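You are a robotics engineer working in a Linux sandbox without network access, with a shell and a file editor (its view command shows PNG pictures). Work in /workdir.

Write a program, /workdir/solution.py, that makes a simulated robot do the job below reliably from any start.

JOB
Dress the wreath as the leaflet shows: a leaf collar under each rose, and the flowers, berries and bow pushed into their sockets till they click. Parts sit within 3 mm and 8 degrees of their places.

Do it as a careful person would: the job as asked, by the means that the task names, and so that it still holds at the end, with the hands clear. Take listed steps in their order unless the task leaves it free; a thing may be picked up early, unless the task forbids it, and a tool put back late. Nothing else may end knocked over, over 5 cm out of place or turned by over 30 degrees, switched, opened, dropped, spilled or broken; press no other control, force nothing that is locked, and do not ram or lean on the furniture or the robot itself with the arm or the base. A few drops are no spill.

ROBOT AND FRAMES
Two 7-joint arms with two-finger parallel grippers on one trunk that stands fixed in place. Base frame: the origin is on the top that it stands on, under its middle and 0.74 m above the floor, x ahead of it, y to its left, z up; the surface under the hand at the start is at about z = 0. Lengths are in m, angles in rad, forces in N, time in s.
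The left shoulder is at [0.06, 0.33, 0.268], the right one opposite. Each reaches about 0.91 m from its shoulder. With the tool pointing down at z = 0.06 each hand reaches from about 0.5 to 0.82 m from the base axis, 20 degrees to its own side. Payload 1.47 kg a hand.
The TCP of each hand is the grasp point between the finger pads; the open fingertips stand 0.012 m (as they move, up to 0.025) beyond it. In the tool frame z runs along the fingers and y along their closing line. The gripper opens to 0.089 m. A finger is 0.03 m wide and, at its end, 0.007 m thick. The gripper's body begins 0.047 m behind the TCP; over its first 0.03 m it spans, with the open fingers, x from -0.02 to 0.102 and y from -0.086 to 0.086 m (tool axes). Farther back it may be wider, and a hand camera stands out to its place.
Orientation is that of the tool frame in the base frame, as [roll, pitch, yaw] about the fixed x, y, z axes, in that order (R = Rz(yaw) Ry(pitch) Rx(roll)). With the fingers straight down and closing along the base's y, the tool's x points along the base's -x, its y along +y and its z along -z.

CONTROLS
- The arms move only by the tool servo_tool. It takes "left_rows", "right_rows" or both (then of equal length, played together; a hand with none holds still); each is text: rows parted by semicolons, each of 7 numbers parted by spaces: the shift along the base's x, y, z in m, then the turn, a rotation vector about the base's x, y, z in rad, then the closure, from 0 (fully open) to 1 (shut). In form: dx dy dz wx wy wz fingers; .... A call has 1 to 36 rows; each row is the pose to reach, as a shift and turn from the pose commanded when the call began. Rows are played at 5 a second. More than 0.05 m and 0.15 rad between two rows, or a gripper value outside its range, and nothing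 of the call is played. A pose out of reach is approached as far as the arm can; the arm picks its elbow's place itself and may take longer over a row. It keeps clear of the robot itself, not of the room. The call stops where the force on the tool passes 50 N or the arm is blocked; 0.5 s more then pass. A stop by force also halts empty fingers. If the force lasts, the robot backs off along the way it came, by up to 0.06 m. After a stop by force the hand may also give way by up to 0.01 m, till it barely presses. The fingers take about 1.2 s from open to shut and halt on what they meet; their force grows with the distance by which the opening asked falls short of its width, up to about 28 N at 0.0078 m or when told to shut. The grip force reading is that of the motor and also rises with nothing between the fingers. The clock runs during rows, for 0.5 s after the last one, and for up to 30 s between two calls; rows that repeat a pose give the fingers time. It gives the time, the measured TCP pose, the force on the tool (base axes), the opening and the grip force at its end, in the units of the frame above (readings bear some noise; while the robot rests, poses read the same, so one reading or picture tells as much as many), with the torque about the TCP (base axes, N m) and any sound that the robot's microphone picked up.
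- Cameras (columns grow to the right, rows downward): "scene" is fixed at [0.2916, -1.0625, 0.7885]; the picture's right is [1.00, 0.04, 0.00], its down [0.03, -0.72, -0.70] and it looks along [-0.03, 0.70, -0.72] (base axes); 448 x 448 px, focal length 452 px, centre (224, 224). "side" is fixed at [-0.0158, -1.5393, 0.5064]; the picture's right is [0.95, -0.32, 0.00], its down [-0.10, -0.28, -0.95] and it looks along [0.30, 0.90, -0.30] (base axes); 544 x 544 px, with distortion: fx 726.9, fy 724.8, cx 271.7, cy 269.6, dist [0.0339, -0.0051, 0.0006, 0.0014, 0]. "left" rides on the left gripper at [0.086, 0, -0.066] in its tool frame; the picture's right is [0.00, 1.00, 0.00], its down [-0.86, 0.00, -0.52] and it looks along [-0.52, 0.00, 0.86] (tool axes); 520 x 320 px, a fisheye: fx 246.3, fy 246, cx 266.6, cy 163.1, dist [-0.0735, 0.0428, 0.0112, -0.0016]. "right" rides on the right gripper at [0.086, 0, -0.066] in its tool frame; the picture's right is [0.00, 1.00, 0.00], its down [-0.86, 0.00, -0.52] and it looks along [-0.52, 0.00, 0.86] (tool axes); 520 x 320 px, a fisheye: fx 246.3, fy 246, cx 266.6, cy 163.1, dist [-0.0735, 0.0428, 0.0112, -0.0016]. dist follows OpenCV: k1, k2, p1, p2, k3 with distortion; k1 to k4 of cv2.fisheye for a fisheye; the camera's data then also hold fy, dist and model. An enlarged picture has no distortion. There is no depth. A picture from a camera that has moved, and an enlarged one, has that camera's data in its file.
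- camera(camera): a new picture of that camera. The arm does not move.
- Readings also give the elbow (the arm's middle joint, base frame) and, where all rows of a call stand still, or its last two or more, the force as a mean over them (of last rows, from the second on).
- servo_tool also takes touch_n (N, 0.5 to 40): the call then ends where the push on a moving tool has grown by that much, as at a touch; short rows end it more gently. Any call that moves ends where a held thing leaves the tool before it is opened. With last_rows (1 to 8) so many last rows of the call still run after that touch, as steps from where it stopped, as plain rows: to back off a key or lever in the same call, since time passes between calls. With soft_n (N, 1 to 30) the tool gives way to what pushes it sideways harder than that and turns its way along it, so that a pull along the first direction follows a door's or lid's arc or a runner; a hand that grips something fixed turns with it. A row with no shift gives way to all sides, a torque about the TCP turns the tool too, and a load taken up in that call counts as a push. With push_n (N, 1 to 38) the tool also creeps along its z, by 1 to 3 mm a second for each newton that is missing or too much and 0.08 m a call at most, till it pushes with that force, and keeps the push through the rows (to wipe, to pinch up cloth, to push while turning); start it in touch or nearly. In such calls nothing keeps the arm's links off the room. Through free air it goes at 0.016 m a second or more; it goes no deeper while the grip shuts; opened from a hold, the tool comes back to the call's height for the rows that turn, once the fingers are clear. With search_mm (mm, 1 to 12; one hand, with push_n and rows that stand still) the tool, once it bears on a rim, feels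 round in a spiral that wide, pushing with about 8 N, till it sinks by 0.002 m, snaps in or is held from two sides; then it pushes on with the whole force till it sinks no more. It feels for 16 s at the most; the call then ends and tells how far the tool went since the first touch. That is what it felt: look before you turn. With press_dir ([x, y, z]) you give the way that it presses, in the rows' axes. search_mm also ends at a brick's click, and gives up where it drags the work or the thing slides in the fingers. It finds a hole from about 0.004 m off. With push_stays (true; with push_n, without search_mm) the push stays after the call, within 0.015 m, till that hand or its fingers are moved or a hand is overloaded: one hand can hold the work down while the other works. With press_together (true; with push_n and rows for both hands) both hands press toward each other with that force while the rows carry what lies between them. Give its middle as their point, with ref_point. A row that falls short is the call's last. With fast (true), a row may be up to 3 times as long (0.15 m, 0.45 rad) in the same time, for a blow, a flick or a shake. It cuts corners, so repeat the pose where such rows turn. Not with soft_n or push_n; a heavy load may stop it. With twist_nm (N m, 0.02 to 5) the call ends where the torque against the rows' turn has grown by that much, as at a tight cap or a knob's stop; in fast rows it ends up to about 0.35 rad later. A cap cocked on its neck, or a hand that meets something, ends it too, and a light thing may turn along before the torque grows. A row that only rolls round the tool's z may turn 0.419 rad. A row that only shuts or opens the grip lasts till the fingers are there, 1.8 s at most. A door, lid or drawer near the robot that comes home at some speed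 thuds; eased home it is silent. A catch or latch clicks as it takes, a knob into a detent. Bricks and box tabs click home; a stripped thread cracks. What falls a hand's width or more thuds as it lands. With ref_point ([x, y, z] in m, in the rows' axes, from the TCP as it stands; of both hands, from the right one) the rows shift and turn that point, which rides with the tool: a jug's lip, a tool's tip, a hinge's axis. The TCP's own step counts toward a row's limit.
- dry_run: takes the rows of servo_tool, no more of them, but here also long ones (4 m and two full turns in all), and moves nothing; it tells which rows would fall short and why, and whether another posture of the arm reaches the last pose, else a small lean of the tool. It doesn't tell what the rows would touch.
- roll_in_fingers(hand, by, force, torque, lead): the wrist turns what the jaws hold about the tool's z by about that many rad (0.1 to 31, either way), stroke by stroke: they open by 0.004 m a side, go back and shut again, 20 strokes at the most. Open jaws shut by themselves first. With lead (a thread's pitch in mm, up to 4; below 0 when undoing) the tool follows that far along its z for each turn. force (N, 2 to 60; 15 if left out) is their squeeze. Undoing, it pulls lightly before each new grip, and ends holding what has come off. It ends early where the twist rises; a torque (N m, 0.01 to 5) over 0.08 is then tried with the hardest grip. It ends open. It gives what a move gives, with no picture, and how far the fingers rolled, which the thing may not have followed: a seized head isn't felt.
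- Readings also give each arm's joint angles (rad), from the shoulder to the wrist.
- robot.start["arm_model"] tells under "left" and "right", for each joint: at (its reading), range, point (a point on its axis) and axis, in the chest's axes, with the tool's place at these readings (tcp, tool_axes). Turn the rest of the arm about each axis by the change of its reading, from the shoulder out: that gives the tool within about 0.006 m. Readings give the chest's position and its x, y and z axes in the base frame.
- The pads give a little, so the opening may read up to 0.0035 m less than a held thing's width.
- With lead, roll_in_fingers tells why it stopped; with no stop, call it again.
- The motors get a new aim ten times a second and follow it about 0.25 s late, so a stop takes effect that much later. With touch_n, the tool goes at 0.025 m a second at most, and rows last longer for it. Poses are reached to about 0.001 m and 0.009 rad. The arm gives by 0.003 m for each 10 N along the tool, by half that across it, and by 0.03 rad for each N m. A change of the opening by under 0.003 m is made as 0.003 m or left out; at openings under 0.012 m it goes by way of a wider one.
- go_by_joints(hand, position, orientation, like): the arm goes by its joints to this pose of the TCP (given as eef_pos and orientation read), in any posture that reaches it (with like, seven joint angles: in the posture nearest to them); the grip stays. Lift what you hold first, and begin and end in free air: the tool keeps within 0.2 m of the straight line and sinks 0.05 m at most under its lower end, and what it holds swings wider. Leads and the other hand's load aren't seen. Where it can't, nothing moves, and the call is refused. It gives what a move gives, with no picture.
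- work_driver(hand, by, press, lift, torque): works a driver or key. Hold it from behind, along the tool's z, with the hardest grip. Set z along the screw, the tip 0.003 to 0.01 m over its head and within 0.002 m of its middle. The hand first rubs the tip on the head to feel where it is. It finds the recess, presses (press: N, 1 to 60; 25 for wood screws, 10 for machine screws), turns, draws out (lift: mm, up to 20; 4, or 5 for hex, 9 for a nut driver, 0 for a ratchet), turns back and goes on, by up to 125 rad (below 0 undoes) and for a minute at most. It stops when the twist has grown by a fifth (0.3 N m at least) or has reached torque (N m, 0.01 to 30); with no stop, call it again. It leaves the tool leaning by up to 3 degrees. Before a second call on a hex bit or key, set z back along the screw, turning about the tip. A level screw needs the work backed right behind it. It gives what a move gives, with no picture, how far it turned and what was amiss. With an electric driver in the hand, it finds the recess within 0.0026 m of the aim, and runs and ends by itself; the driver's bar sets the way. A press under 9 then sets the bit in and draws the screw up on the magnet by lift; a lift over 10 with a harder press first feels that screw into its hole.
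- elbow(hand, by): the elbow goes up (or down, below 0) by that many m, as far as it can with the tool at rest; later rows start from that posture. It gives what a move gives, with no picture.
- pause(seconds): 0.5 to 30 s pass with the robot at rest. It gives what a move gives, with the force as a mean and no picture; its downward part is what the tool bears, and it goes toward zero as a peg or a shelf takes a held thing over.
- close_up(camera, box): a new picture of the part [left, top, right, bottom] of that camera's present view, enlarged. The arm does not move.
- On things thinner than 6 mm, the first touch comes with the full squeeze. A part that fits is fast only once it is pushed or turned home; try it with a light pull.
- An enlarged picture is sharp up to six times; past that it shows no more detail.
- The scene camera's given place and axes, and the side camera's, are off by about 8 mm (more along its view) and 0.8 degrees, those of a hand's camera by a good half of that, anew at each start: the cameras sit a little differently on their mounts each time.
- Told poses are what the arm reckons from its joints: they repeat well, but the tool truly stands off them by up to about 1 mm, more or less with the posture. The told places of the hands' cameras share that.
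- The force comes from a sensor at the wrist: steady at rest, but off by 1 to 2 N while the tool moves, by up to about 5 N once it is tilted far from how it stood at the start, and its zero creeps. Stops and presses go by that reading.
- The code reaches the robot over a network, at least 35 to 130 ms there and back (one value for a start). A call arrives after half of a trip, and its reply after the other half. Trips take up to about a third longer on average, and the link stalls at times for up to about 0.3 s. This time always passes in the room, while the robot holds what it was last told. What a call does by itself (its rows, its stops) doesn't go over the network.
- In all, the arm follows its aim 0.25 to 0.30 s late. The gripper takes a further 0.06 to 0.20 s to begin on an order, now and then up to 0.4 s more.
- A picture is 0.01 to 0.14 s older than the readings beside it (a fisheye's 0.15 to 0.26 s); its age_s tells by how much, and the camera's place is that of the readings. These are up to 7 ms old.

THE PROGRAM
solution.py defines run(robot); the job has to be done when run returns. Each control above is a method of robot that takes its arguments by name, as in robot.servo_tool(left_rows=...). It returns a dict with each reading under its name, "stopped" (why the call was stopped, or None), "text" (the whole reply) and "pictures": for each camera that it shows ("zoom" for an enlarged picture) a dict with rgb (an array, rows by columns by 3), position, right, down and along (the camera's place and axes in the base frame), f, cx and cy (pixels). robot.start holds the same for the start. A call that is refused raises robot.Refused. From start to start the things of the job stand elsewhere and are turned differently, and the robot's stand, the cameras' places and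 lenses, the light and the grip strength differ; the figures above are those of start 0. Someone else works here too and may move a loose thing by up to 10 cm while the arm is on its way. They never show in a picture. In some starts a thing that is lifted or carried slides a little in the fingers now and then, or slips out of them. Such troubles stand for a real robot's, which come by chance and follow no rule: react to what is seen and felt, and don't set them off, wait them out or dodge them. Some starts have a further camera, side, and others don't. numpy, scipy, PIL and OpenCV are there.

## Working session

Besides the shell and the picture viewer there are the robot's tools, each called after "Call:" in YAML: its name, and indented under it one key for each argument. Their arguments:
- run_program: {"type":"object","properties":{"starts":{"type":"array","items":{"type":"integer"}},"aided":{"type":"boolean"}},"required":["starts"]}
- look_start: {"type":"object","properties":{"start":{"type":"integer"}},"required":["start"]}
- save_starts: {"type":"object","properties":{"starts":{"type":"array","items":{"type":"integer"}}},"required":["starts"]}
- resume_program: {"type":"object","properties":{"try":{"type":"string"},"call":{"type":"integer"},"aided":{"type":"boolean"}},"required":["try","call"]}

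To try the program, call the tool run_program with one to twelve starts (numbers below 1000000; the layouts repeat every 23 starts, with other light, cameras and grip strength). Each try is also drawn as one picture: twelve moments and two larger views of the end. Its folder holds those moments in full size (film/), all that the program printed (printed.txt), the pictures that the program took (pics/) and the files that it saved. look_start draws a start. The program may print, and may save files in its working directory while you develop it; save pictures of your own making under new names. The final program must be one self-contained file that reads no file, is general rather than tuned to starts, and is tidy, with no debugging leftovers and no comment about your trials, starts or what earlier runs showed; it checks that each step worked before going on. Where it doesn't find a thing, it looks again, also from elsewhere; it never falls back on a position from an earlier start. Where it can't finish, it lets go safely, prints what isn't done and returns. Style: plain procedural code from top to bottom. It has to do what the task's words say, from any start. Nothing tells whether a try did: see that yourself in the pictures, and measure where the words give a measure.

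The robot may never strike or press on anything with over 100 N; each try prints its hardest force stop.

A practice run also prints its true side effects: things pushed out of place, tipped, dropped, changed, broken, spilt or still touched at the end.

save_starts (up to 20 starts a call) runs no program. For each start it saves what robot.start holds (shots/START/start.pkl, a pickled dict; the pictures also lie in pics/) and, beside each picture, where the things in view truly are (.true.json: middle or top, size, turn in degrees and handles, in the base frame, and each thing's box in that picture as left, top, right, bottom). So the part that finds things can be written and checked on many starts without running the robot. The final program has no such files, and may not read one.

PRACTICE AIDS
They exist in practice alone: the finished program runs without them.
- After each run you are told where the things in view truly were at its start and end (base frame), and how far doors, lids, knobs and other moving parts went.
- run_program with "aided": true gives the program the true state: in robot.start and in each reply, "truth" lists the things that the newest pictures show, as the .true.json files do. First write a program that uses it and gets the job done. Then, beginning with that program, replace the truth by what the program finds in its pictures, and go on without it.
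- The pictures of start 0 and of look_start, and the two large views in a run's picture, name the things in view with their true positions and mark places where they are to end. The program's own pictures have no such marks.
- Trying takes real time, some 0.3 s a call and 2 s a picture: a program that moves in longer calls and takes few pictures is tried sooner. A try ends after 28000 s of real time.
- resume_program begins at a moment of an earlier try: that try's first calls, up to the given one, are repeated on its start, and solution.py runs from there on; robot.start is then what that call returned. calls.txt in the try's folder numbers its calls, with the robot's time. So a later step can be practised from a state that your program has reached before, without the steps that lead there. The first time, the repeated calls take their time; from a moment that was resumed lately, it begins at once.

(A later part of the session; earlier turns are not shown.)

Call:
run_program:
  starts: [39,40,41,42,43,44,45,46,47,49]

```text
start 39: the program ran to its end; ended at 1511 s after 993 calls; force stops 0; side effects: none; picture: runs/039_start39/film.png
truly, at the start (base frame, m): leaf collar middle [0.141, 0.03, 0.013], turned 128.0 degrees; leaf collar middle [0.164, 0.156, 0.016], turned -46.0 degrees; leaf collar middle [0.286, 0.034, 0.016], turned -33.0 degrees; leaf collar middle [0.33, 0.152, 0.016], turned -39.0 degrees; leaf collar middle [0.484, 0.052, 0.016], turned 13.0 degrees; leaf collar middle [0.498, 0.234, 0.013], turned 23.0 degrees; yellow mum middle [0.19, -0.07, 0.031], turned -90.0 degrees; purple rose middle [0.511, -0.505, 0.023], turned -167.0 degrees; berry pick middle [0.274, -0.697, 0.019], turned -68.0 degrees; pink rose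 middle [0.486, -0.585, 0.032], turned 112.0 degrees; yellow mum middle [0.395, -0.048, 0.029], turned -3.0 degrees; cream rose middle [0.517, -0.715, 0.023], turned -39.0 degrees; berry pick middle [0.305, -0.442, 0.031], turned -149.0 degrees; cream rose middle [0.189, -0.643, 0.032], turned 176.0 degrees; yellow mum middle [0.19, -0.41, 0.031], turned -90.0 degrees; pink rose middle [0.346, -0.553, 0.032], turned -71.0 degrees
truly, at the end (base frame, m): leaf collar middle [0.449, -0.29, 0.036], turned 124.0 degrees; leaf collar middle [0.365, -0.113, 0.036], turned -38.0 degrees; leaf collar middle [0.263, -0.35, 0.036], turned 2.0 degrees; leaf collar middle [0.446, -0.183, 0.036], turned -40.0 degrees; leaf collar middle [0.369, -0.362, 0.036], turned 17.0 degrees; leaf collar middle [0.259, -0.13, 0.036], turned 13.0 degrees; yellow mum middle [0.417, -0.335, 0.051], turned 142.0 degrees; purple rose middle [0.263, -0.35, 0.054], turned 2.0 degrees; berry pick middle [0.31, -0.11, 0.053], turned 22.0 degrees; pink rose middle [0.365, -0.113, 0.054], turned -55.0 degrees; yellow mum middle [0.223, -0.312, 0.051], turned -157.0 degrees; cream rose middle [0.447, -0.183, 0.054], turned -166.0 degrees; berry pick middle [0.315, -0.368, 0.053], turned 173.0 degrees; cream rose middle [0.449, -0.29, 0.054], turned 83.0 degrees; yellow mum middle [0.414, -0.139, 0.051], turned 138.0 degrees; pink rose middle [0.369, -0.362, 0.054], turned -74.0 degrees
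#993 The wreath is dressed.

start 40: the program ran to its end; ended at 1478 s after 969 calls; force stops 0; side effects: none; picture: runs/039_start40/film.png
truly, at the start (base frame, m): leaf collar middle [0.241, 0.023, 0.016], turned -166.0 degrees; leaf collar middle [0.255, 0.143, 0.016], turned 33.0 degrees; leaf collar middle [0.38, 0.04, 0.016], turned -56.0 degrees; leaf collar middle [0.444, 0.198, 0.016], turned 118.0 degrees; leaf collar middle [0.534, 0.01, 0.016], turned -161.0 degrees; leaf collar middle [0.554, 0.184, 0.016], turned -15.0 degrees; yellow mum middle [0.24, -0.07, 0.031], turned -90.0 degrees; purple rose middle [0.254, -0.518, 0.032], turned 4.0 degrees; berry pick middle [0.349, -0.523, 0.031], turned 17.0 degrees; pink rose middle [0.561, -0.539, 0.023], turned -84.0 degrees; yellow mum middle [0.52, -0.07, 0.031], turned -90.0 degrees; cream rose middle [0.553, -0.65, 0.032], turned -32.0 degrees; berry pick middle [0.319, -0.708, 0.022], turned 105.0 degrees; cream rose middle [0.423, -0.454, 0.025], turned 165.0 degrees; yellow mum middle [0.24, -0.41, 0.031], turned -90.0 degrees; pink rose middle [0.344, -0.44, 0.032], turned -87.0 degrees
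truly, at the end (base frame, m): leaf collar middle [0.417, -0.366, 0.036], turned -164.0 degrees; leaf collar middle [0.31, -0.131, 0.036], turned 32.0 degrees; leaf collar middle [0.311, -0.352, 0.036], turned -75.0 degrees; leaf collar middle [0.416, -0.116, 0.036], turned 122.0 degrees; leaf collar middle [0.498, -0.295, 0.036], turned -164.0 degrees; leaf collar middle [0.497, -0.187, 0.036], turned -22.0 degrees; yellow mum middle [0.271, -0.314, 0.051], turned -157.0 degrees; purple rose middle [0.311, -0.352, 0.054], turned -130.0 degrees; berry pick middle [0.363, -0.37, 0.053], turned -61.0 degrees; pink rose middle [0.416, -0.117, 0.054], turned 130.0 degrees; yellow mum middle [0.465, -0.339, 0.051], turned 142.0 degrees; cream rose middle [0.497, -0.187, 0.054], turned 151.0 degrees; berry pick middle [0.509, -0.241, 0.053], turned -72.0 degrees; cream rose middle [0.498, -0.294, 0.054], turned -76.0 degrees; yellow mum middle [0.464, -0.143, 0.051], turned 97.0 degrees; pink rose middle [0.417, -0.366, 0.054], turned 100.0 degrees
#969 The wreath is dressed.

start 41: the program ran to its end; ended at 1869 s after 1225 calls; force stops 0; side effects: none; picture: runs/039_start41/film.png
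truly, at the start (base frame, m): leaf collar middle [0.22, 0.04, 0.016], turned -90.0 degrees; leaf collar middle [0.166, 0.162, 0.016], turned 156.0 degrees; leaf collar middle [0.324, 0.098, 0.016], turned 175.0 degrees; leaf collar middle [0.329, 0.216, 0.016], turned 19.0 degrees; leaf collar middle [0.49, 0.039, 0.016], turned 65.0 degrees; leaf collar middle [0.463, 0.183, 0.016], turned 19.0 degrees; yellow mum middle [0.333, 0.022, 0.029], turned 7.0 degrees; purple rose middle [0.504, -0.574, 0.032], turned 155.0 degrees; berry pick middle [0.313, -0.442, 0.031], turned 179.0 degrees; pink rose middle [0.509, -0.662, 0.023], turned -92.0 degrees; yellow mum middle [0.47, -0.07, 0.031], turned -90.0 degrees; cream rose middle [0.307, -0.609, 0.025], turned -159.0 degrees; berry pick middle [0.235, -0.455, 0.031], turned 70.0 degrees; cream rose middle [0.394, -0.602, 0.032], turned -18.0 degrees; yellow mum middle [0.231, -0.665, 0.029], turned -11.0 degrees; pink rose middle [0.391, -0.455, 0.032], turned 39.0 degrees
truly, at the end (base frame, m): leaf collar middle [0.263, -0.35, 0.036], turned -91.0 degrees; leaf collar middle [0.45, -0.186, 0.036], turned 148.0 degrees; leaf collar middle [0.369, -0.364, 0.036], turned -178.0 degrees; leaf collar middle [0.37, -0.115, 0.036], turned 94.0 degrees; leaf collar middle [0.45, -0.294, 0.036], turned 57.0 degrees; leaf collar middle [0.262, -0.129, 0.036], turned 22.0 degrees; yellow mum middle [0.418, -0.338, 0.051], turned -36.0 degrees; purple rose middle [0.263, -0.35, 0.054], turned -95.0 degrees; berry pick middle [0.315, -0.369, 0.053], turned 91.0 degrees; pink rose middle [0.369, -0.115, 0.054], turned -150.0 degrees; yellow mum middle [0.224, -0.312, 0.051], turned 8.0 degrees; cream rose middle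 [0.45, -0.294, 0.054], turned 35.0 degrees; berry pick middle [0.462, -0.24, 0.053], turned -102.0 degrees; cream rose middle [0.45, -0.186, 0.054], turned -171.0 degrees; yellow mum middle [0.224, -0.168, 0.051], turned 163.0 degrees; pink rose middle [0.369, -0.364, 0.054], turned -62.0 degrees
#1225 The wreath is dressed.

start 42: the program ran to its end; ended at 1965 s after 1293 calls; force stops 0; side effects: none; picture: runs/039_start42/film.png
truly, at the start (base frame, m): leaf collar middle [0.22, 0.04, 0.016], turned -90.0 degrees; leaf collar middle [0.162, 0.151, 0.016], turned 14.0 degrees; leaf collar middle [0.347, 0.098, 0.016], turned 33.0 degrees; leaf collar middle [0.319, 0.229, 0.014], turned 24.0 degrees; leaf collar middle [0.464, 0.017, 0.016], turned -102.0 degrees; leaf collar middle [0.489, 0.202, 0.016], turned 9.0 degrees; yellow mum middle [0.148, 0.017, 0.02], turned 85.0 degrees; purple rose middle [0.465, -0.49, 0.034], turned -90.0 degrees; berry pick middle [0.299, -0.712, 0.022], turned -31.0 degrees; pink rose middle [0.465, -0.575, 0.034], turned -90.0 degrees; yellow mum middle [0.47, -0.07, 0.031], turned -90.0 degrees; cream rose middle [0.494, -0.653, 0.032], turned 54.0 degrees; berry pick middle [0.231, -0.714, 0.022], turned 167.0 degrees; cream rose middle [0.407, -0.565, 0.025], turned 142.0 degrees; yellow mum middle [0.299, -0.535, 0.023], turned 19.0 degrees; pink rose middle [0.371, -0.449, 0.032], turned -45.0 degrees
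truly, at the end (base frame, m): leaf collar middle [0.263, -0.351, 0.036], turned -91.0 degrees; leaf collar middle [0.449, -0.186, 0.036], turned 24.0 degrees; leaf collar middle [0.369, -0.366, 0.036], turned 38.0 degrees; leaf collar middle [0.367, -0.117, 0.036], turned -47.0 degrees; leaf collar middle [0.45, -0.294, 0.036], turned -106.0 degrees; leaf collar middle [0.261, -0.131, 0.036], turned 17.0 degrees; yellow mum middle [0.222, -0.17, 0.051], turned -138.0 degrees; purple rose middle [0.263, -0.351, 0.054], turned -71.0 degrees; berry pick middle [0.461, -0.24, 0.053], turned -115.0 degrees; pink rose middle [0.368, -0.116, 0.054], turned -149.0 degrees; yellow mum middle [0.223, -0.313, 0.051], turned 164.0 degrees; cream rose middle [0.449, -0.186, 0.054], turned -28.0 degrees; berry pick middle [0.313, -0.112, 0.053], turned 112.0 degrees; cream rose middle [0.45, -0.294, 0.054], turned 101.0 degrees; yellow mum middle [0.416, -0.142, 0.051], turned -76.0 degrees; pink rose middle [0.37, -0.365, 0.054], turned -1.0 degrees
#1293 The wreath is dressed.

start 43: the program ran to its end; ended at 2602 s after 1607 calls; force stops 0; side effects: none; picture: runs/039_start43/film.png
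truly, at the start (base frame, m): leaf collar middle [0.185, 0.026, 0.016], turned 30.0 degrees; leaf collar middle [0.22, 0.152, 0.016], turned -73.0 degrees; leaf collar middle [0.347, -0.005, 0.016], turned -95.0 degrees; leaf collar middle [0.33, 0.152, 0.016], turned -39.0 degrees; leaf collar middle [0.458, 0.035, 0.016], turned 134.0 degrees; leaf collar middle [0.466, 0.18, 0.016], turned -35.0 degrees; yellow mum middle [0.19, -0.07, 0.031], turned -90.0 degrees; purple rose middle [0.498, -0.487, 0.032], turned -170.0 degrees; berry pick middle [0.299, -0.454, 0.031], turned 177.0 degrees; pink rose middle [0.489, -0.593, 0.032], turned -3.0 degrees; yellow mum middle [0.47, -0.07, 0.031], turned -90.0 degrees; cream rose middle [0.501, -0.673, 0.032], turned -105.0 degrees; berry pick middle [0.392, -0.588, 0.031], turned -19.0 degrees; cream rose middle [0.23, -0.652, 0.032], turned 100.0 degrees; yellow mum middle [0.212, -0.453, 0.029], turned 21.0 degrees; pink rose middle [0.38, -0.485, 0.034], turned -90.0 degrees
truly, at the end (base frame, m): leaf collar middle [0.452, -0.292, 0.036], turned 43.0 degrees; leaf collar middle [0.449, -0.184, 0.036], turned -55.0 degrees; leaf collar middle [0.265, -0.351, 0.036], turned 89.0 degrees; leaf collar middle [0.262, -0.131, 0.036], turned -38.0 degrees; leaf collar middle [0.371, -0.364, 0.036], turned 146.0 degrees; leaf collar middle [0.368, -0.115, 0.036], turned -32.0 degrees; yellow mum middle [0.419, -0.337, 0.051], turned 110.0 degrees; purple rose middle [0.265, -0.351, 0.054], turned -171.0 degrees; berry pick middle [0.499, 0.077, 0.029], turned -39.0 degrees; pink rose middle [0.368, -0.115, 0.054], turned -25.0 degrees; yellow mum middle [0.225, -0.313, 0.051], turned -144.0 degrees; cream rose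 middle [0.451, -0.292, 0.054], turned -161.0 degrees; berry pick middle [0.317, -0.369, 0.053], turned -5.0 degrees; cream rose middle [0.45, -0.185, 0.054], turned 55.0 degrees; yellow mum middle [0.223, -0.17, 0.051], turned 145.0 degrees; pink rose middle [0.371, -0.364, 0.054], turned -113.0 degrees
#1608 left over at the dev cap [('berry', 11), ('bow', 0)]

start 44: the program ran to its end; ended at 1627 s after 1045 calls; force stops 0; side effects: none; picture: runs/039_start44/film.png
truly, at the start (base frame, m): leaf collar middle [0.153, 0.046, 0.016], turned 87.0 degrees; leaf collar middle [0.197, 0.141, 0.016], turned -84.0 degrees; leaf collar middle [0.287, 0.022, 0.016], turned 57.0 degrees; leaf collar middle [0.314, 0.159, 0.016], turned 28.0 degrees; leaf collar middle [0.44, 0.04, 0.016], turned -22.0 degrees; leaf collar middle [0.456, 0.183, 0.016], turned 34.0 degrees; yellow mum middle [0.157, -0.039, 0.029], turned 4.0 degrees; purple rose middle [0.465, -0.49, 0.034], turned -90.0 degrees; berry pick middle [0.361, -0.582, 0.031], turned 164.0 degrees; pink rose middle [0.452, -0.589, 0.032], turned -84.0 degrees; yellow mum middle [0.47, -0.07, 0.031], turned -90.0 degrees; cream rose middle [0.447, -0.672, 0.032], turned -149.0 degrees; berry pick middle [0.519, -0.607, 0.022], turned -111.0 degrees; cream rose middle [0.212, -0.693, 0.032], turned -166.0 degrees; yellow mum middle [0.237, -0.48, 0.029], turned 9.0 degrees; pink rose middle [0.38, -0.485, 0.034], turned -90.0 degrees
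truly, at the end (base frame, m): leaf collar middle [0.447, -0.298, 0.036], turned 36.0 degrees; leaf collar middle [0.449, -0.19, 0.036], turned -84.0 degrees; leaf collar middle [0.26, -0.351, 0.036], turned 74.0 degrees; leaf collar middle [0.262, -0.131, 0.036], turned 1.0 degrees; leaf collar middle [0.366, -0.367, 0.036], turned -20.0 degrees; leaf collar middle [0.369, -0.117, 0.036], turned 26.0 degrees; yellow mum middle [0.415, -0.341, 0.051], turned -128.0 degrees; purple rose middle [0.26, -0.352, 0.054], turned -95.0 degrees; berry pick middle [0.314, -0.113, 0.053], turned 102.0 degrees; pink rose middle [0.369, -0.118, 0.054], turned -137.0 degrees; yellow mum middle [0.221, -0.313, 0.051], turned 155.0 degrees; cream rose middle [0.448, -0.297, 0.054], turned 116.0 degrees; berry pick middle [0.312, -0.371, 0.053], turned 147.0 degrees; cream rose middle [0.449, -0.19, 0.054], turned 100.0 degrees; yellow mum middle [0.223, -0.169, 0.051], turned 23.0 degrees; pink rose middle [0.366, -0.367, 0.054], turned -124.0 degrees
#1045 The wreath is dressed.

start 45: the program ran to its end; ended at 1599 s after 964 calls; force stops 0; side effects: none; picture: runs/039_start45/film.png
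truly, at the start (base frame, m): leaf collar middle [0.159, 0.024, 0.016], turned 43.0 degrees; leaf collar middle [0.22, 0.152, 0.016], turned -73.0 degrees; leaf collar middle [0.297, 0.035, 0.016], turned 115.0 degrees; leaf collar middle [0.331, 0.204, 0.016], turned 56.0 degrees; leaf collar middle [0.503, 0.076, 0.016], turned -84.0 degrees; leaf collar middle [0.486, 0.232, 0.014], turned 46.0 degrees; yellow mum middle [0.19, -0.07, 0.031], turned -90.0 degrees; purple rose middle [0.465, -0.49, 0.034], turned -90.0 degrees; berry pick middle [0.306, -0.666, 0.031], turned 90.0 degrees; pink rose middle [0.485, -0.584, 0.032], turned 145.0 degrees; yellow mum middle [0.47, -0.07, 0.031], turned -90.0 degrees; cream rose middle [0.523, -0.709, 0.023], turned 78.0 degrees; berry pick middle [0.228, -0.643, 0.031], turned -25.0 degrees; cream rose middle [0.331, -0.577, 0.032], turned -47.0 degrees; yellow mum middle [0.163, -0.457, 0.029], turned 141.0 degrees; pink rose middle [0.396, -0.522, 0.032], turned 21.0 degrees
truly, at the end (base frame, m): leaf collar middle [0.368, -0.364, 0.036], turned 44.0 degrees; leaf collar middle [0.449, -0.187, 0.036], turned -54.0 degrees; leaf collar middle [0.262, -0.35, 0.036], turned 146.0 degrees; leaf collar middle [0.264, -0.129, 0.036], turned 88.0 degrees; leaf collar middle [0.45, -0.295, 0.036], turned -94.0 degrees; leaf collar middle [0.37, -0.115, 0.036], turned 60.0 degrees; yellow mum middle [0.223, -0.311, 0.051], turned -79.0 degrees; purple rose middle [0.262, -0.35, 0.054], turned 6.0 degrees; berry pick middle [0.462, -0.24, 0.053], turned -80.0 degrees; pink rose middle [0.369, -0.365, 0.054], turned 39.0 degrees; yellow mum middle [0.417, -0.338, 0.051], turned -171.0 degrees; cream rose middle [0.45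, -0.187, 0.054], turned 42.0 degrees; berry pick middle [0.314, -0.369, 0.053], turned 26.0 degrees; cream rose middle [0.45, -0.294, 0.054], turned -81.0 degrees; yellow mum middle [0.223, -0.168, 0.051], turned -153.0 degrees; pink rose middle [0.369, -0.116, 0.054], turned -18.0 degrees
#964 The wreath is dressed.

start 46: the program ran to its end; ended at 1812 s after 1174 calls; force stops 0; side effects: none; picture: runs/039_start46/film.png
truly, at the start (base frame, m): leaf collar middle [0.22, 0.04, 0.016], turned -90.0 degrees; leaf collar middle [0.144, 0.173, 0.014], turned -56.0 degrees; leaf collar middle [0.389, 0.013, 0.016], turned 155.0 degrees; leaf collar middle [0.398, 0.168, 0.016], turned 100.0 degrees; leaf collar middle [0.507, 0.034, 0.016], turned -110.0 degrees; leaf collar middle [0.499, 0.148, 0.016], turned -7.0 degrees; yellow mum middle [0.19, -0.07, 0.031], turned -90.0 degrees; purple rose middle [0.553, -0.488, 0.023], turned 54.0 degrees; berry pick middle [0.407, -0.44, 0.031], turned -81.0 degrees; pink rose middle [0.403, -0.65, 0.032], turned 120.0 degrees; yellow mum middle [0.47, -0.07, 0.031], turned -90.0 degrees; cream rose middle [0.482, -0.717, 0.023], turned 105.0 degrees; berry pick middle [0.309, -0.575, 0.031], turned -82.0 degrees; cream rose middle [0.38, -0.57, 0.034], turned -90.0 degrees; yellow mum middle [0.206, -0.454, 0.029], turned -78.0 degrees; pink rose middle [0.396, -0.504, 0.032], turned -104.0 degrees
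truly, at the end (base frame, m): leaf collar middle [0.368, -0.362, 0.036], turned -83.0 degrees; leaf collar middle [0.448, -0.185, 0.036], turned 11.0 degrees; leaf collar middle [0.26, -0.348, 0.036], turned 172.0 degrees; leaf collar middle [0.261, -0.128, 0.036], turned 93.0 degrees; leaf collar middle [0.448, -0.293, 0.036], turned 176.0 degrees; leaf collar middle [0.367, -0.114, 0.036], turned -8.0 degrees; yellow mum middle [0.415, -0.336, 0.051], turned 40.0 degrees; purple rose middle [0.261, -0.128, 0.054], turned -93.0 degrees; berry pick middle [0.312, -0.367, 0.053], turned 111.0 degrees; pink rose middle [0.367, -0.114, 0.054], turned 84.0 degrees; yellow mum middle [0.221, -0.31, 0.051], turned 45.0 degrees; cream rose middle [0.448, -0.185, 0.054], turned 60.0 degrees; berry pick middle [0.46, -0.238, 0.053], turned -142.0 degrees; cream rose middle [0.448, -0.292, 0.054], turned 126.0 degrees; yellow mum middle [0.221, -0.166, 0.051], turned -174.0 degrees; pink rose middle [0.367, -0.363, 0.054], turned 153.0 degrees
#1174 The wreath is dressed.

start 47: the program ran to its end; ended at 1548 s after 1017 calls; force stops 0; side effects: none; picture: runs/039_start47/film.png
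truly, at the start (base frame, m): leaf collar middle [0.27, 0.09, 0.016], turned -90.0 degrees; leaf collar middle [0.343, 0.285, 0.013], turned -99.0 degrees; leaf collar middle [0.38, 0.09, 0.016], turned -56.0 degrees; leaf collar middle [0.45, 0.273, 0.016], turned -179.0 degrees; leaf collar middle [0.538, 0.096, 0.016], turned 2.0 degrees; leaf collar middle [0.572, 0.225, 0.013], turned -123.0 degrees; yellow mum middle [0.347, 0.2, 0.029], turned -63.0 degrees; purple rose middle [0.515, -0.44, 0.034], turned -90.0 degrees; berry pick middle [0.349, -0.48, 0.031], turned -30.0 degrees; pink rose middle [0.548, -0.53, 0.032], turned -149.0 degrees; yellow mum middle [0.52, -0.02, 0.031], turned -90.0 degrees; cream rose middle [0.566, -0.64, 0.023], turned -179.0 degrees; berry pick middle [0.238, -0.595, 0.031], turned -120.0 degrees; cream rose middle [0.43, -0.52, 0.034], turned -90.0 degrees; yellow mum middle [0.359, -0.406, 0.029], turned -47.0 degrees; pink rose middle [0.43, -0.435, 0.034], turned -90.0 degrees
truly, at the end (base frame, m): leaf collar middle [0.418, -0.313, 0.036], turned -100.0 degrees; leaf collar middle [0.416, -0.064, 0.036], turned -95.0 degrees; leaf collar middle [0.311, -0.298, 0.036], turned -54.0 degrees; leaf collar middle [0.31, -0.078, 0.036], turned -137.0 degrees; leaf collar middle [0.498, -0.241, 0.036], turned 6.0 degrees; leaf collar middle [0.498, -0.133, 0.036], turned -118.0 degrees; yellow mum middle [0.466, -0.286, 0.051], turned 101.0 degrees; purple rose middle [0.311, -0.299, 0.054], turned 170.0 degrees; berry pick middle [0.363, -0.317, 0.053], turned -146.0 degrees; pink rose middle [0.417, -0.064, 0.054], turned 172.0 degrees; yellow mum middle [0.272, -0.26, 0.051], turned -167.0 degrees; cream rose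 middle [0.498, -0.134, 0.054], turned 87.0 degrees; berry pick middle [0.362, -0.059, 0.053], turned -72.0 degrees; cream rose middle [0.498, -0.241, 0.054], turned -143.0 degrees; yellow mum middle [0.271, -0.117, 0.051], turned -100.0 degrees; pink rose middle [0.418, -0.312, 0.054], turned 177.0 degrees
#1017 The wreath is dressed.

start 49: the program ran to its end; ended at 1711 s after 1053 calls; force stops 0; side effects: none; picture: runs/039_start49/film.png
truly, at the start (base frame, m): leaf collar middle [0.189, 0.018, 0.016], turned -113.0 degrees; leaf collar middle [0.138, 0.191, 0.013], turned 118.0 degrees; leaf collar middle [0.365, 0.04, 0.016], turned 72.0 degrees; leaf collar middle [0.33, 0.152, 0.016], turned -39.0 degrees; leaf collar middle [0.509, 0.048, 0.015], turned -102.0 degrees; leaf collar middle [0.509, 0.198, 0.015], turned 88.0 degrees; yellow mum middle [0.19, -0.07, 0.031], turned -90.0 degrees; purple rose middle [0.383, -0.446, 0.032], turned -78.0 degrees; berry pick middle [0.237, -0.558, 0.029], turned -113.0 degrees; pink rose middle [0.509, -0.566, 0.023], turned -125.0 degrees; yellow mum middle [0.47, -0.07, 0.031], turned -90.0 degrees; cream rose middle [0.472, -0.687, 0.032], turned -84.0 degrees; berry pick middle [0.329, -0.483, 0.03], turned 105.0 degrees; cream rose middle [0.392, -0.532, 0.025], turned 54.0 degrees; yellow mum middle [0.223, -0.447, 0.029], turned 152.0 degrees; pink rose middle [0.213, -0.662, 0.032], turned 175.0 degrees
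truly, at the end (base frame, m): leaf collar middle [0.371, -0.364, 0.036], turned -100.0 degrees; leaf collar middle [0.449, -0.186, 0.036], turned 162.0 degrees; leaf collar middle [0.264, -0.351, 0.036], turned 10.0 degrees; leaf collar middle [0.261, -0.131, 0.036], turned -35.0 degrees; leaf collar middle [0.451, -0.292, 0.036], turned -172.0 degrees; leaf collar middle [0.368, -0.115, 0.036], turned 6.0 degrees; yellow mum middle [0.419, -0.337, 0.051], turned 73.0 degrees; purple rose middle [0.264, -0.351, 0.054], turned -94.0 degrees; berry pick middle [0.462, -0.238, 0.053], turned 47.0 degrees; pink rose middle [0.371, -0.364, 0.054], turned 154.0 degrees; yellow mum middle [0.224, -0.313, 0.051], turned 162.0 degrees; cream rose middle [0.451, -0.292, 0.054], turned -76.0 degrees; berry pick middle [0.316, -0.369, 0.053], turned -59.0 degrees; cream rose middle [0.449, -0.185, 0.054], turned 14.0 degrees; yellow mum middle [0.416, -0.141, 0.051], turned -19.0 degrees; pink rose middle [0.368, -0.115, 0.054], turned 58.0 degrees
#1053 The wreath is dressed.
```

```bash
cd /workdir; cp main.py old_main6.py; python su.py 039_start43 | cut -c1-200 | head -150
```

```text
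== 039_start43
#96 collar [459 35 12 ] 0deg 0.79 0 | Lri G 0/0/5.3 socket 4 lean 0 p4:13.7 p4:14.9 p4:14.9 p4:-0.9 collar in socket 4 at 207 s
#198 collar [221 153 12 ] 0deg 0.77 0 | Lri G 0/0/5.1 socket 8 lean 0 p4:13.7 p4:14.2 p4:-0.6 collar in socket 8 at 382 s
#590 berry [ 299 -453 35] 10deg 0.88 0 | Lri G 1/0/11.2 lost the berry [0.409 0.145 0.139] Lri SURVEY
#662 berry [ 326 -567 34 ] 0deg 0.88 0 | Lri G 2/0/15.0
#723 mum [470 -69 34 ] 0deg 0.91 0 | Lri G 13/20/13.2 M[-1.3 -0.2 -1.6][ 0 -6 -0]c0.47 laid down, lean 11, tilt 3, -1.4
#762 mum [351 50 29] 0deg 1.00 0 | Lri G 12/20/13.7 M[0.6 0.2 0.6][1 7 0]c0.60 laid down, lean 11, tilt 2, -1.5
#802 mum [351 50 29] 0deg 1.00 0 | Lri G 13/20/12.7 M[ 0.5 -0.1 -0.3][1 7 0]c0.55 laid down, lean 11, tilt 2, -1.4
#926 berry [295 -67 24] 137deg 0.98 0 | Lri G 0/133/4.9 laid down, lean 63, tilt 79, -2.8
#957 berry [331 30 29] 0deg 1.00 0 | Lri
#972 berry [377 11 24] 132deg 1.10 0 | Lri G 33/100/7.0 lost the berry [0.311 0.025 0.071] Lri SURVEY
#1038 berry [ 321 -465 34 ] 0deg 0.87 0 | Lri G 0/49/7.4 M[-1.2 1.2 0.6][-1 5 -2]c0.11 laid down, lean 34, tilt 25, -2.2
#1163 bow [ 216 -550 43] 2deg 1.37 0 | Lri G 0/0/12.5 laid down, lean 0, tilt 0, -0.3
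#1195 bow [231 110 29] 0deg 1.00 0 | Lri G 24/0/15.9 laid down, lean 0, tilt 0, -0.7
#1228 bow [231 110 29] 0deg 1.00 0 | Lri G 24/0/16.2 laid down, lean 0, tilt 0, 0.2
#1261 bow [231 110 29] 0deg 1.00 0 | Lri G 24/0/15.7 laid down, lean 0, tilt 0, -0.4
#1291 bow [231 110 29] 0deg 1.00 0 | Lri G 24/0/16.0 laid down, lean 0, tilt 0, 0.0
#1324 bow [231 110 29] 0deg 1.00 0 | Lri G 24/0/15.8 lost the bow [0.208 0.11 0.155] Lri
#1358 bow [227 111 38] 24deg 1.51 0 | Lri G 24/0/16.2 laid down, lean 0, tilt 0, -0.4
#1389 bow [231 110 29] 0deg 1.00 0 | Lri G 24/0/15.6 laid down, lean 0, tilt 0, -0.6
#1419 bow [231 110 29] 0deg 1.00 0 | Lri G 24/0/15.8 lost the bow [0.232 0.111 0.111] Lri
#1459 bow [244 110 34] 1deg 1.00 0 | Lri G 28/30/17.5 no grip 0.0035
#1522 bow [242 110 14] 177deg 1.75 1 | Lri G 29/30/16.6 no grip 0.0033
#1545 bow [242 110 34] 2deg 1.01 2 | Lri G 31/30/18.6 no grip 0.0033
#1568 bow [243 112 37 ] 3deg 0.95 3 | Lri G 37/140/22.4 laid down, lean 63, tilt 77, 1.0
#1601 bow [331 30 29] 0deg 1.00 0 | left over at the dev cap [('berry', 11), ('bow', 0)]
```

```bash
cd /workdir && awk -F'[# ]' '$2>=590' runs/039_start43/out.txt | cut -c1-330 | head -190
```

```text
#590 purple in socket 12 at 873 s
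#590 berry [ 299.7 -453.6   35.9] 10deg 0.88 0
#594    sight 3 [ 2.5 -0.6  0. ]
#603    look right ['berry [ 299.7 -454.    35.4] 1deg 0.98', 'mum [ 212.1 -452.1   35.3] 6deg 1.03', 'berry [ 326.2 -568.1   36. ] 1deg 0.86', 'bow [ 216.  -550.    42.6] 2deg 1.44']
#606    grasp lean 1 askew 0 room 11.2
#609    check 0.95 [-0.3  0.2  0. ]
#610    reached [ 0.1 -0.4  0.1]
#611    width 0.0387 [0.4, -0.9, -0.7]
#621    lost the berry [0.409 0.145 0.139]
#632    look right ['berry [355.7  81.1  22.5] 56deg -0.15']
#662    survey 9 [('mum', 0.47, -0.07), ('berry', 0.39, -0.59), ('mum', 0.19, -0.07), ('mum', 0.47, -0.41), ('mum', 0.21, -0.45), ('berry', 0.33, -0.57), ('bow', 0.21, -0.56), ('berry', 0.3, -0.06)]
#662 berry [ 326.2 -567.9   34. ] 0deg 0.88 0
#666    sight 3 [ 2.3 -0.2  0. ]
#675    look right ['berry [ 393.1 -588.1   36. ] 9deg 0.98', 'berry [ 326.8 -567.9   35. ] 2deg 0.94', 'mum [ 213.3 -450.5   35. ] 1deg 0.39']
#678    grasp lean 2 askew 0 room 15.0
#681    check 0.47 [ 67.3 -20.3   0. ]
#681 berry [ 393.1 -588.1   36. ] 9deg 0.98 0
#685    sight 3 [ 2.3 -0.6  0. ]
#694    look right ['berry [ 392.6 -587.9   35. ] 2deg 0.95']
#697    grasp lean 2 askew 0 room 9.6
#700    check 0.94 [0.3 0.2 0. ]
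#701    reached [0.1 0.2 0.3]
#702    width 0.0376 [-0.3, -1.0, 0.0]
#715    measured berry moved [ 0.2 -0.2 -0.2] turned [-1. -3. -0.] contrast [0.62 0.75 0.61] aside [ 0.5 -0.5]
#719    socket 3 lean 3
#720    probe 4 height 0.2 False
#721    probe 11 height -1.2 True
#723 berry in socket 3 at 1087 s
#723 mum [470.2 -69.9  34. ] 0deg 0.91 0
#727    sight 1 [ 1.7 -1.9  0. ]
#737    look right ['mum [470.6 -69.4  35.2] 7deg 1.08']
#740    grasp lean 13 askew 20 room 13.2
#743    check 0.97 [-0.3 -2.5  0. ]
#744    reached [ 0.1  0.1 -0.4]
#745    width 0.0407 [0.2, -1.4, -0.1]
#756    measured mum moved [-1.3 -0.2 -1.6] turned [ 0. -6. -0.] contrast [0.47 0.76 0.48] aside [ 0.5 -0.5]
#760    laid down, lean 11, tilt 3, height -1.4
#762 mum [351.5  50.6  29.4] 0deg 1.00 0
#767    sight 1 [ 1.3 -1.6  0. ]
#777    look right ['mum [352.8  49.2  35.6] 8deg 1.04']
#780    grasp lean 12 askew 20 room 13.7
#783    check 1.28 [-0.3  0.   0. ]
#784    reached [-0.2  0.1 -0.1]
#785    width 0.0407 [0.4, -1.5, 0.4]
#796    measured mum moved [0.6 0.2 0.6] turned [1. 7. 0.] contrast [0.6  0.6  0.76] aside [ 0.5 -0.5]
#800    laid down, lean 11, tilt 2, height -1.5
#802 mum [351.5  50.6  29.4] 0deg 1.00 0
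#807    sight 1 [ 1.6 -1.7  0. ]
#817    look right ['mum [352.   51.3  34.8] 7deg 0.99']
#820    grasp lean 13 askew 20 room 12.7
#823    check 1.29 [0.5 0.  0. ]
#824    reached [-0.  -0.3  0. ]
#825    width 0.0396 [0.4, -1.8, 0.1]
#836    measured mum moved [ 0.5 -0.1 -0.3] turned [1. 7. 0.] contrast [0.56 0.55 0.76] aside [ 0.5 -1. ]
#840    laid down, lean 11, tilt 2, height -1.4
#842 mum [351.5  50.6  29.4] 0deg 1.00 0
#847    sight 1 [ 1.6 -2.   0. ]
#857    look right ['mum [352.   51.8  35.3] 3deg 1.05']
#860    grasp lean 17 askew 20 room 11.3
#863    check 1.32 [ 0.8 -0.8  0. ]
#864    reached [-0.2 -0.2 -0.7]
#865    width 0.0405 [0.8, -1.5, 0.3]
#876    measured mum moved [0.4 0.3 0.4] turned [1. 1. 1.] contrast [0.56 0.55 0.75] aside [ 0.5 -1. ]
#880    socket 1 lean 19
#881    probe 4 height 0.6 False
#882    probe 11 height -0.9 True
#884 mum in socket 1 at 1337 s
#884 mum [189.7 -68.4  34. ] 0deg 0.90 0
#888    sight 5 [2.6 1.  0. ]
#898    look right ['mum [190.2 -69.6  37. ] 5deg 1.13', 'berry [295.4 -67.7  24.7] 137deg 0.98']
#901    grasp lean 5 askew 0 room 16.8
#904    check 1.2 [0.8 0.5 0. ]
#905    reached [0.3 0.3 0.1]
#906    width 0.0396 [-0.4, -1.9, -0.1]
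#917    measured mum moved [-0.4 -0.1  2.2] turned [ 0. -4.  0.] contrast [0.68 0.75 0.7 ] aside [ 0.5  -1.25]
#921    socket 5 lean 4
#922    probe 4 height -0.0 False
#923    probe 11 height -0.0 False
#924    probe 17 height -1.0 True
#926 mum in socket 5 at 1409 s
#926 berry [295.4 -67.7  24.7] 137deg 0.98 0
#930    sight 7 [1.2 1.5 0. ]
#939    look right ['berry [295.9 -66.9  24.2] 133deg 1.00']
#942    grasp lean 0 askew 133 room 4.9
#945    check 0.68 [-0.5  0.   0. ]
#946    reached [ 0.  0. -0.]
#947    width 0.0381 [-0.1, -1.8, -0.3]
#955    laid down, lean 63, tilt 79, height -2.8
#957 berry [331.5  30.6  29.4] 0deg 1.00 0
#963    sight 7 [2.  1.9 0. ]
#972    look right ['berry [377.1  11.   24.6] 132deg 1.10']
#972 berry [377.1  11.   24.6] 132deg 1.10 0
#975    sight 7 [1.3 1.3 0. ]
#984    look right ['berry [377.1  11.2  24.2] 133deg 1.29']
#987    grasp lean 33 askew 100 room 7.0
#990    check 0.76 [-1.  0.  0.]
#991    reached [-0.1 -0.1  0.4]
#992    width 0.0381 [-0.1, -1.9, -0.8]
#998    lost the berry [0.311 0.025 0.071]
#1009    look right []
#1038    survey 9 [('mum', 0.21, -0.45), ('mum', 0.47, -0.41), ('berry', 0.32, -0.47), ('bow', 0.21, -0.56), ('berry', 0.49, 0.07)]
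#1038 berry [ 321.7 -465.9   34. ] 0deg 0.87 0
#1041    sight 7 [1.3 1.4 0. ]
#1051    look right ['mum [ 213.2 -452.4   35.5] 2deg 0.97', 'berry [ 321.5 -465.4   26.4] 49deg 0.96', 'bow [ 215.8 -550.2   43. ] 3deg 0.78']
#1054    grasp lean 0 askew 49 room 7.4
#1057    check 1.0 [-0.3  0.5  0. ]
#1058    reached [-0.2 -0.1 -0.1]
#1059    width 0.0396 [0.4, -1.4, -0.2]
#1071    measured berry moved [-1.2  1.2  0.6] turned [-1.  5. -2.] contrast [0.36 0.76 0.11] aside [ 0.5 -1. ]
#1076    laid down, lean 34, tilt 25, height -2.2
#1078 mum [ 470.2 -410.4   34. ] 0deg 0.88 0
#1082    sight 9 [-0.3  0.5  0. ]
#1092    look right ['mum [ 471.  -409.4   35.2] 6deg 1.06']
#1095    grasp lean 6 askew 0 room 14.6
#1098    check 1.25 [ 0.  -1.5  0. ]
#1099    reached [ 0.1  0.4 -0.3]
#1100    width 0.0407 [-2.0, -2.4, 0.5]
#1113    measured mum moved [-0.  -0.1 -2.3] turned [ 0. -6.  0.] contrast [0.53 0.85 0.51] aside [ 0.75 -0.75]
#1116    socket 9 lean 6
#1117    probe 4 height 0.1 False
#1118    probe 11 height -0.0 False
#1119    probe 17 height -1.0 True
#1121 mum in socket 9 at 1726 s
#1121 mum [ 213.2 -452.4   35.5] 2deg 0.97 0
#1125    sight 13 [ 0.5 -2.4  0. ]
#1136    look right ['mum [ 212.6 -452.4   35.9] 6deg 1.14', 'bow [ 216.3 -550.1   43.3] 2deg 1.37']
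#1139    grasp lean 14 askew 20 room 13.6
#1142    check 1.31 [ 0.8 -0.3  0. ]
#1143    reached [ 0.3 -0.2 -0.2]
#1144    width 0.04 [0.5, -2.0, -0.2]
#1156    measured mum moved [-0.5 -0.   0.7] turned [0. 6. 0.] contrast [0.68 0.63 0.85] aside [ 0.5 -0.5]
#1159    socket 13 lean 14
#1160    probe 4 height 0.3 False
#1161    probe 11 height -0.5 True
#1163 mum in socket 13 at 1793 s
#1163 bow [ 216.3 -550.1   43.3] 2deg 1.37 0
#1167    sight 0 [ 1.4 -2.7  0. ]
#1178    look right ['bow [ 217.2 -549.9   42.3] 0deg 1.54']
#1180    grasp lean 0 askew 0 room 12.5
#1183    check 1.73 [-0.5 -0.2  0. ]
#1184    reached [-0.1  0.4 -0.5]
#1185    width 0.0132 [-0.2, -2.4, -0.5]
#1193    laid down, lean 0, tilt 0, height -0.3
#1195 bow [231.7 110.9  29.4] 0deg 1.00 0
#1200    sight 0 [ 1.9 -2.3  0. ]
#1210    look right ['berry [318.3  36.8  26.6] 50deg 0.82', 'bow [218.8 110.5  38.4] 24deg 1.40']
#1214    grasp lean 24 askew 0 room 15.9
#1217    check 1.87 [0. 0. 0.]
#1218    reached [-0.2 -0.4  0.3]
#1219    width 0.0136 [0.6, -1.8, -1.0]
#1226    laid down, lean 0, tilt 0, height -0.7
#1228 bow [231.7 110.9  29.4] 0deg 1.00 0
#1233    sight 0 [ 1.6 -2.9  0. ]
#1244    look right ['berry [318.2  36.9  26.4] 50deg 0.93', 'bow [216.1 111.2  38.5] 24deg 1.33', 'bow [215.7 111.3  39. ] 24deg 1.33']
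#1247    grasp lean 24 askew 0 room 16.2
#1250    check 1.86 [0.5 0.  0. ]
#1251    reached [ 0.4 -0.   0.3]
#1252    width 0.0136 [-0.1, -2.3, -1.6]
#1259    laid down, lean 0, tilt 0, height 0.2
#1261 bow [231.7 110.9  29.4] 0deg 1.00 0
#1266    sight 0 [ 1.7 -2.7  0. ]
#1275    look right ['berry [318.3  36.7  26. ] 49deg 0.94', 'bow [216.4 109.7  38.2] 24deg 1.42', 'bow [216.3 110.   38.3] 24deg 1.41']
#1278    grasp lean 24 askew 0 room 15.7
#1281    check 1.81 [0.3 0.3 0. ]
#1282    reached [ 0.7 -0.5 -0.2]
#1283    width 0.0136 [0.3, -2.0, -0.7]
#1289    laid down, lean 0, tilt 0, height -0.4
#1291 bow [231.7 110.9  29.4] 0deg 1.00 0
#1296    sight 0 [ 1.7 -2.2  0. ]
#1306    look right ['berry [318.2  36.7  26.2] 51deg 0.83', 'bow [216.1 111.4  38.7] 24deg 1.40']
#1310    grasp lean 24 askew 0 room 16.0
#1313    check 1.87 [0.3 0.5 0. ]
#1314    reached [0.2 0.  0.3]
#1315    width 0.0136 [0.4, -1.9, -1.0]
#1322    laid down, lean 0, tilt 0, height 0.0
#1324 bow [231.7 110.9  29.4] 0deg 1.00 0
#1329    sight 0 [ 1.7 -2.8  0. ]
#1338    look right ['berry [318.3  36.8  26. ] 50deg 0.94', 'bow [215.7 110.1  38.5] 24deg 1.42', 'bow [215.8 109.8  38.3] 24deg 1.41']
#1341    grasp lean 24 askew 0 room 15.8
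#1344    check 1.79 [ 0.  -0.5  0. ]
#1345    reached [ 0.2  0.3 -0. ]
#1346    width 0.0136 [0.4, -1.7, -0.9]
#1348    lost the bow [0.208 0.11  0.155]
#1358    look right ['berry [318.6  36.5  26. ] 49deg 0.90', 'bow [227.4 111.6  39.1] 24deg 1.51', 'bow [227.4 111.7  38.9] 24deg 1.51']
#1358 bow [227.4 111.7  38.9] 24deg 1.51 0
#1362    sight 0 [ 1.7 -2.6  0. ]
#1372    look right ['berry [318.4  36.5  26. ] 51deg 0.80', 'bow [227.4 111.7  38.9] 24deg 1.42', 'bow [227.6 111.7  38.7] 24deg 1.43']
#1375    grasp lean 24 askew 0 room 16.2
#1378    check 1.87 [ 0.3 -0.3  0. ]
#1379    reached [ 0.4 -0.6 -0.3]
```

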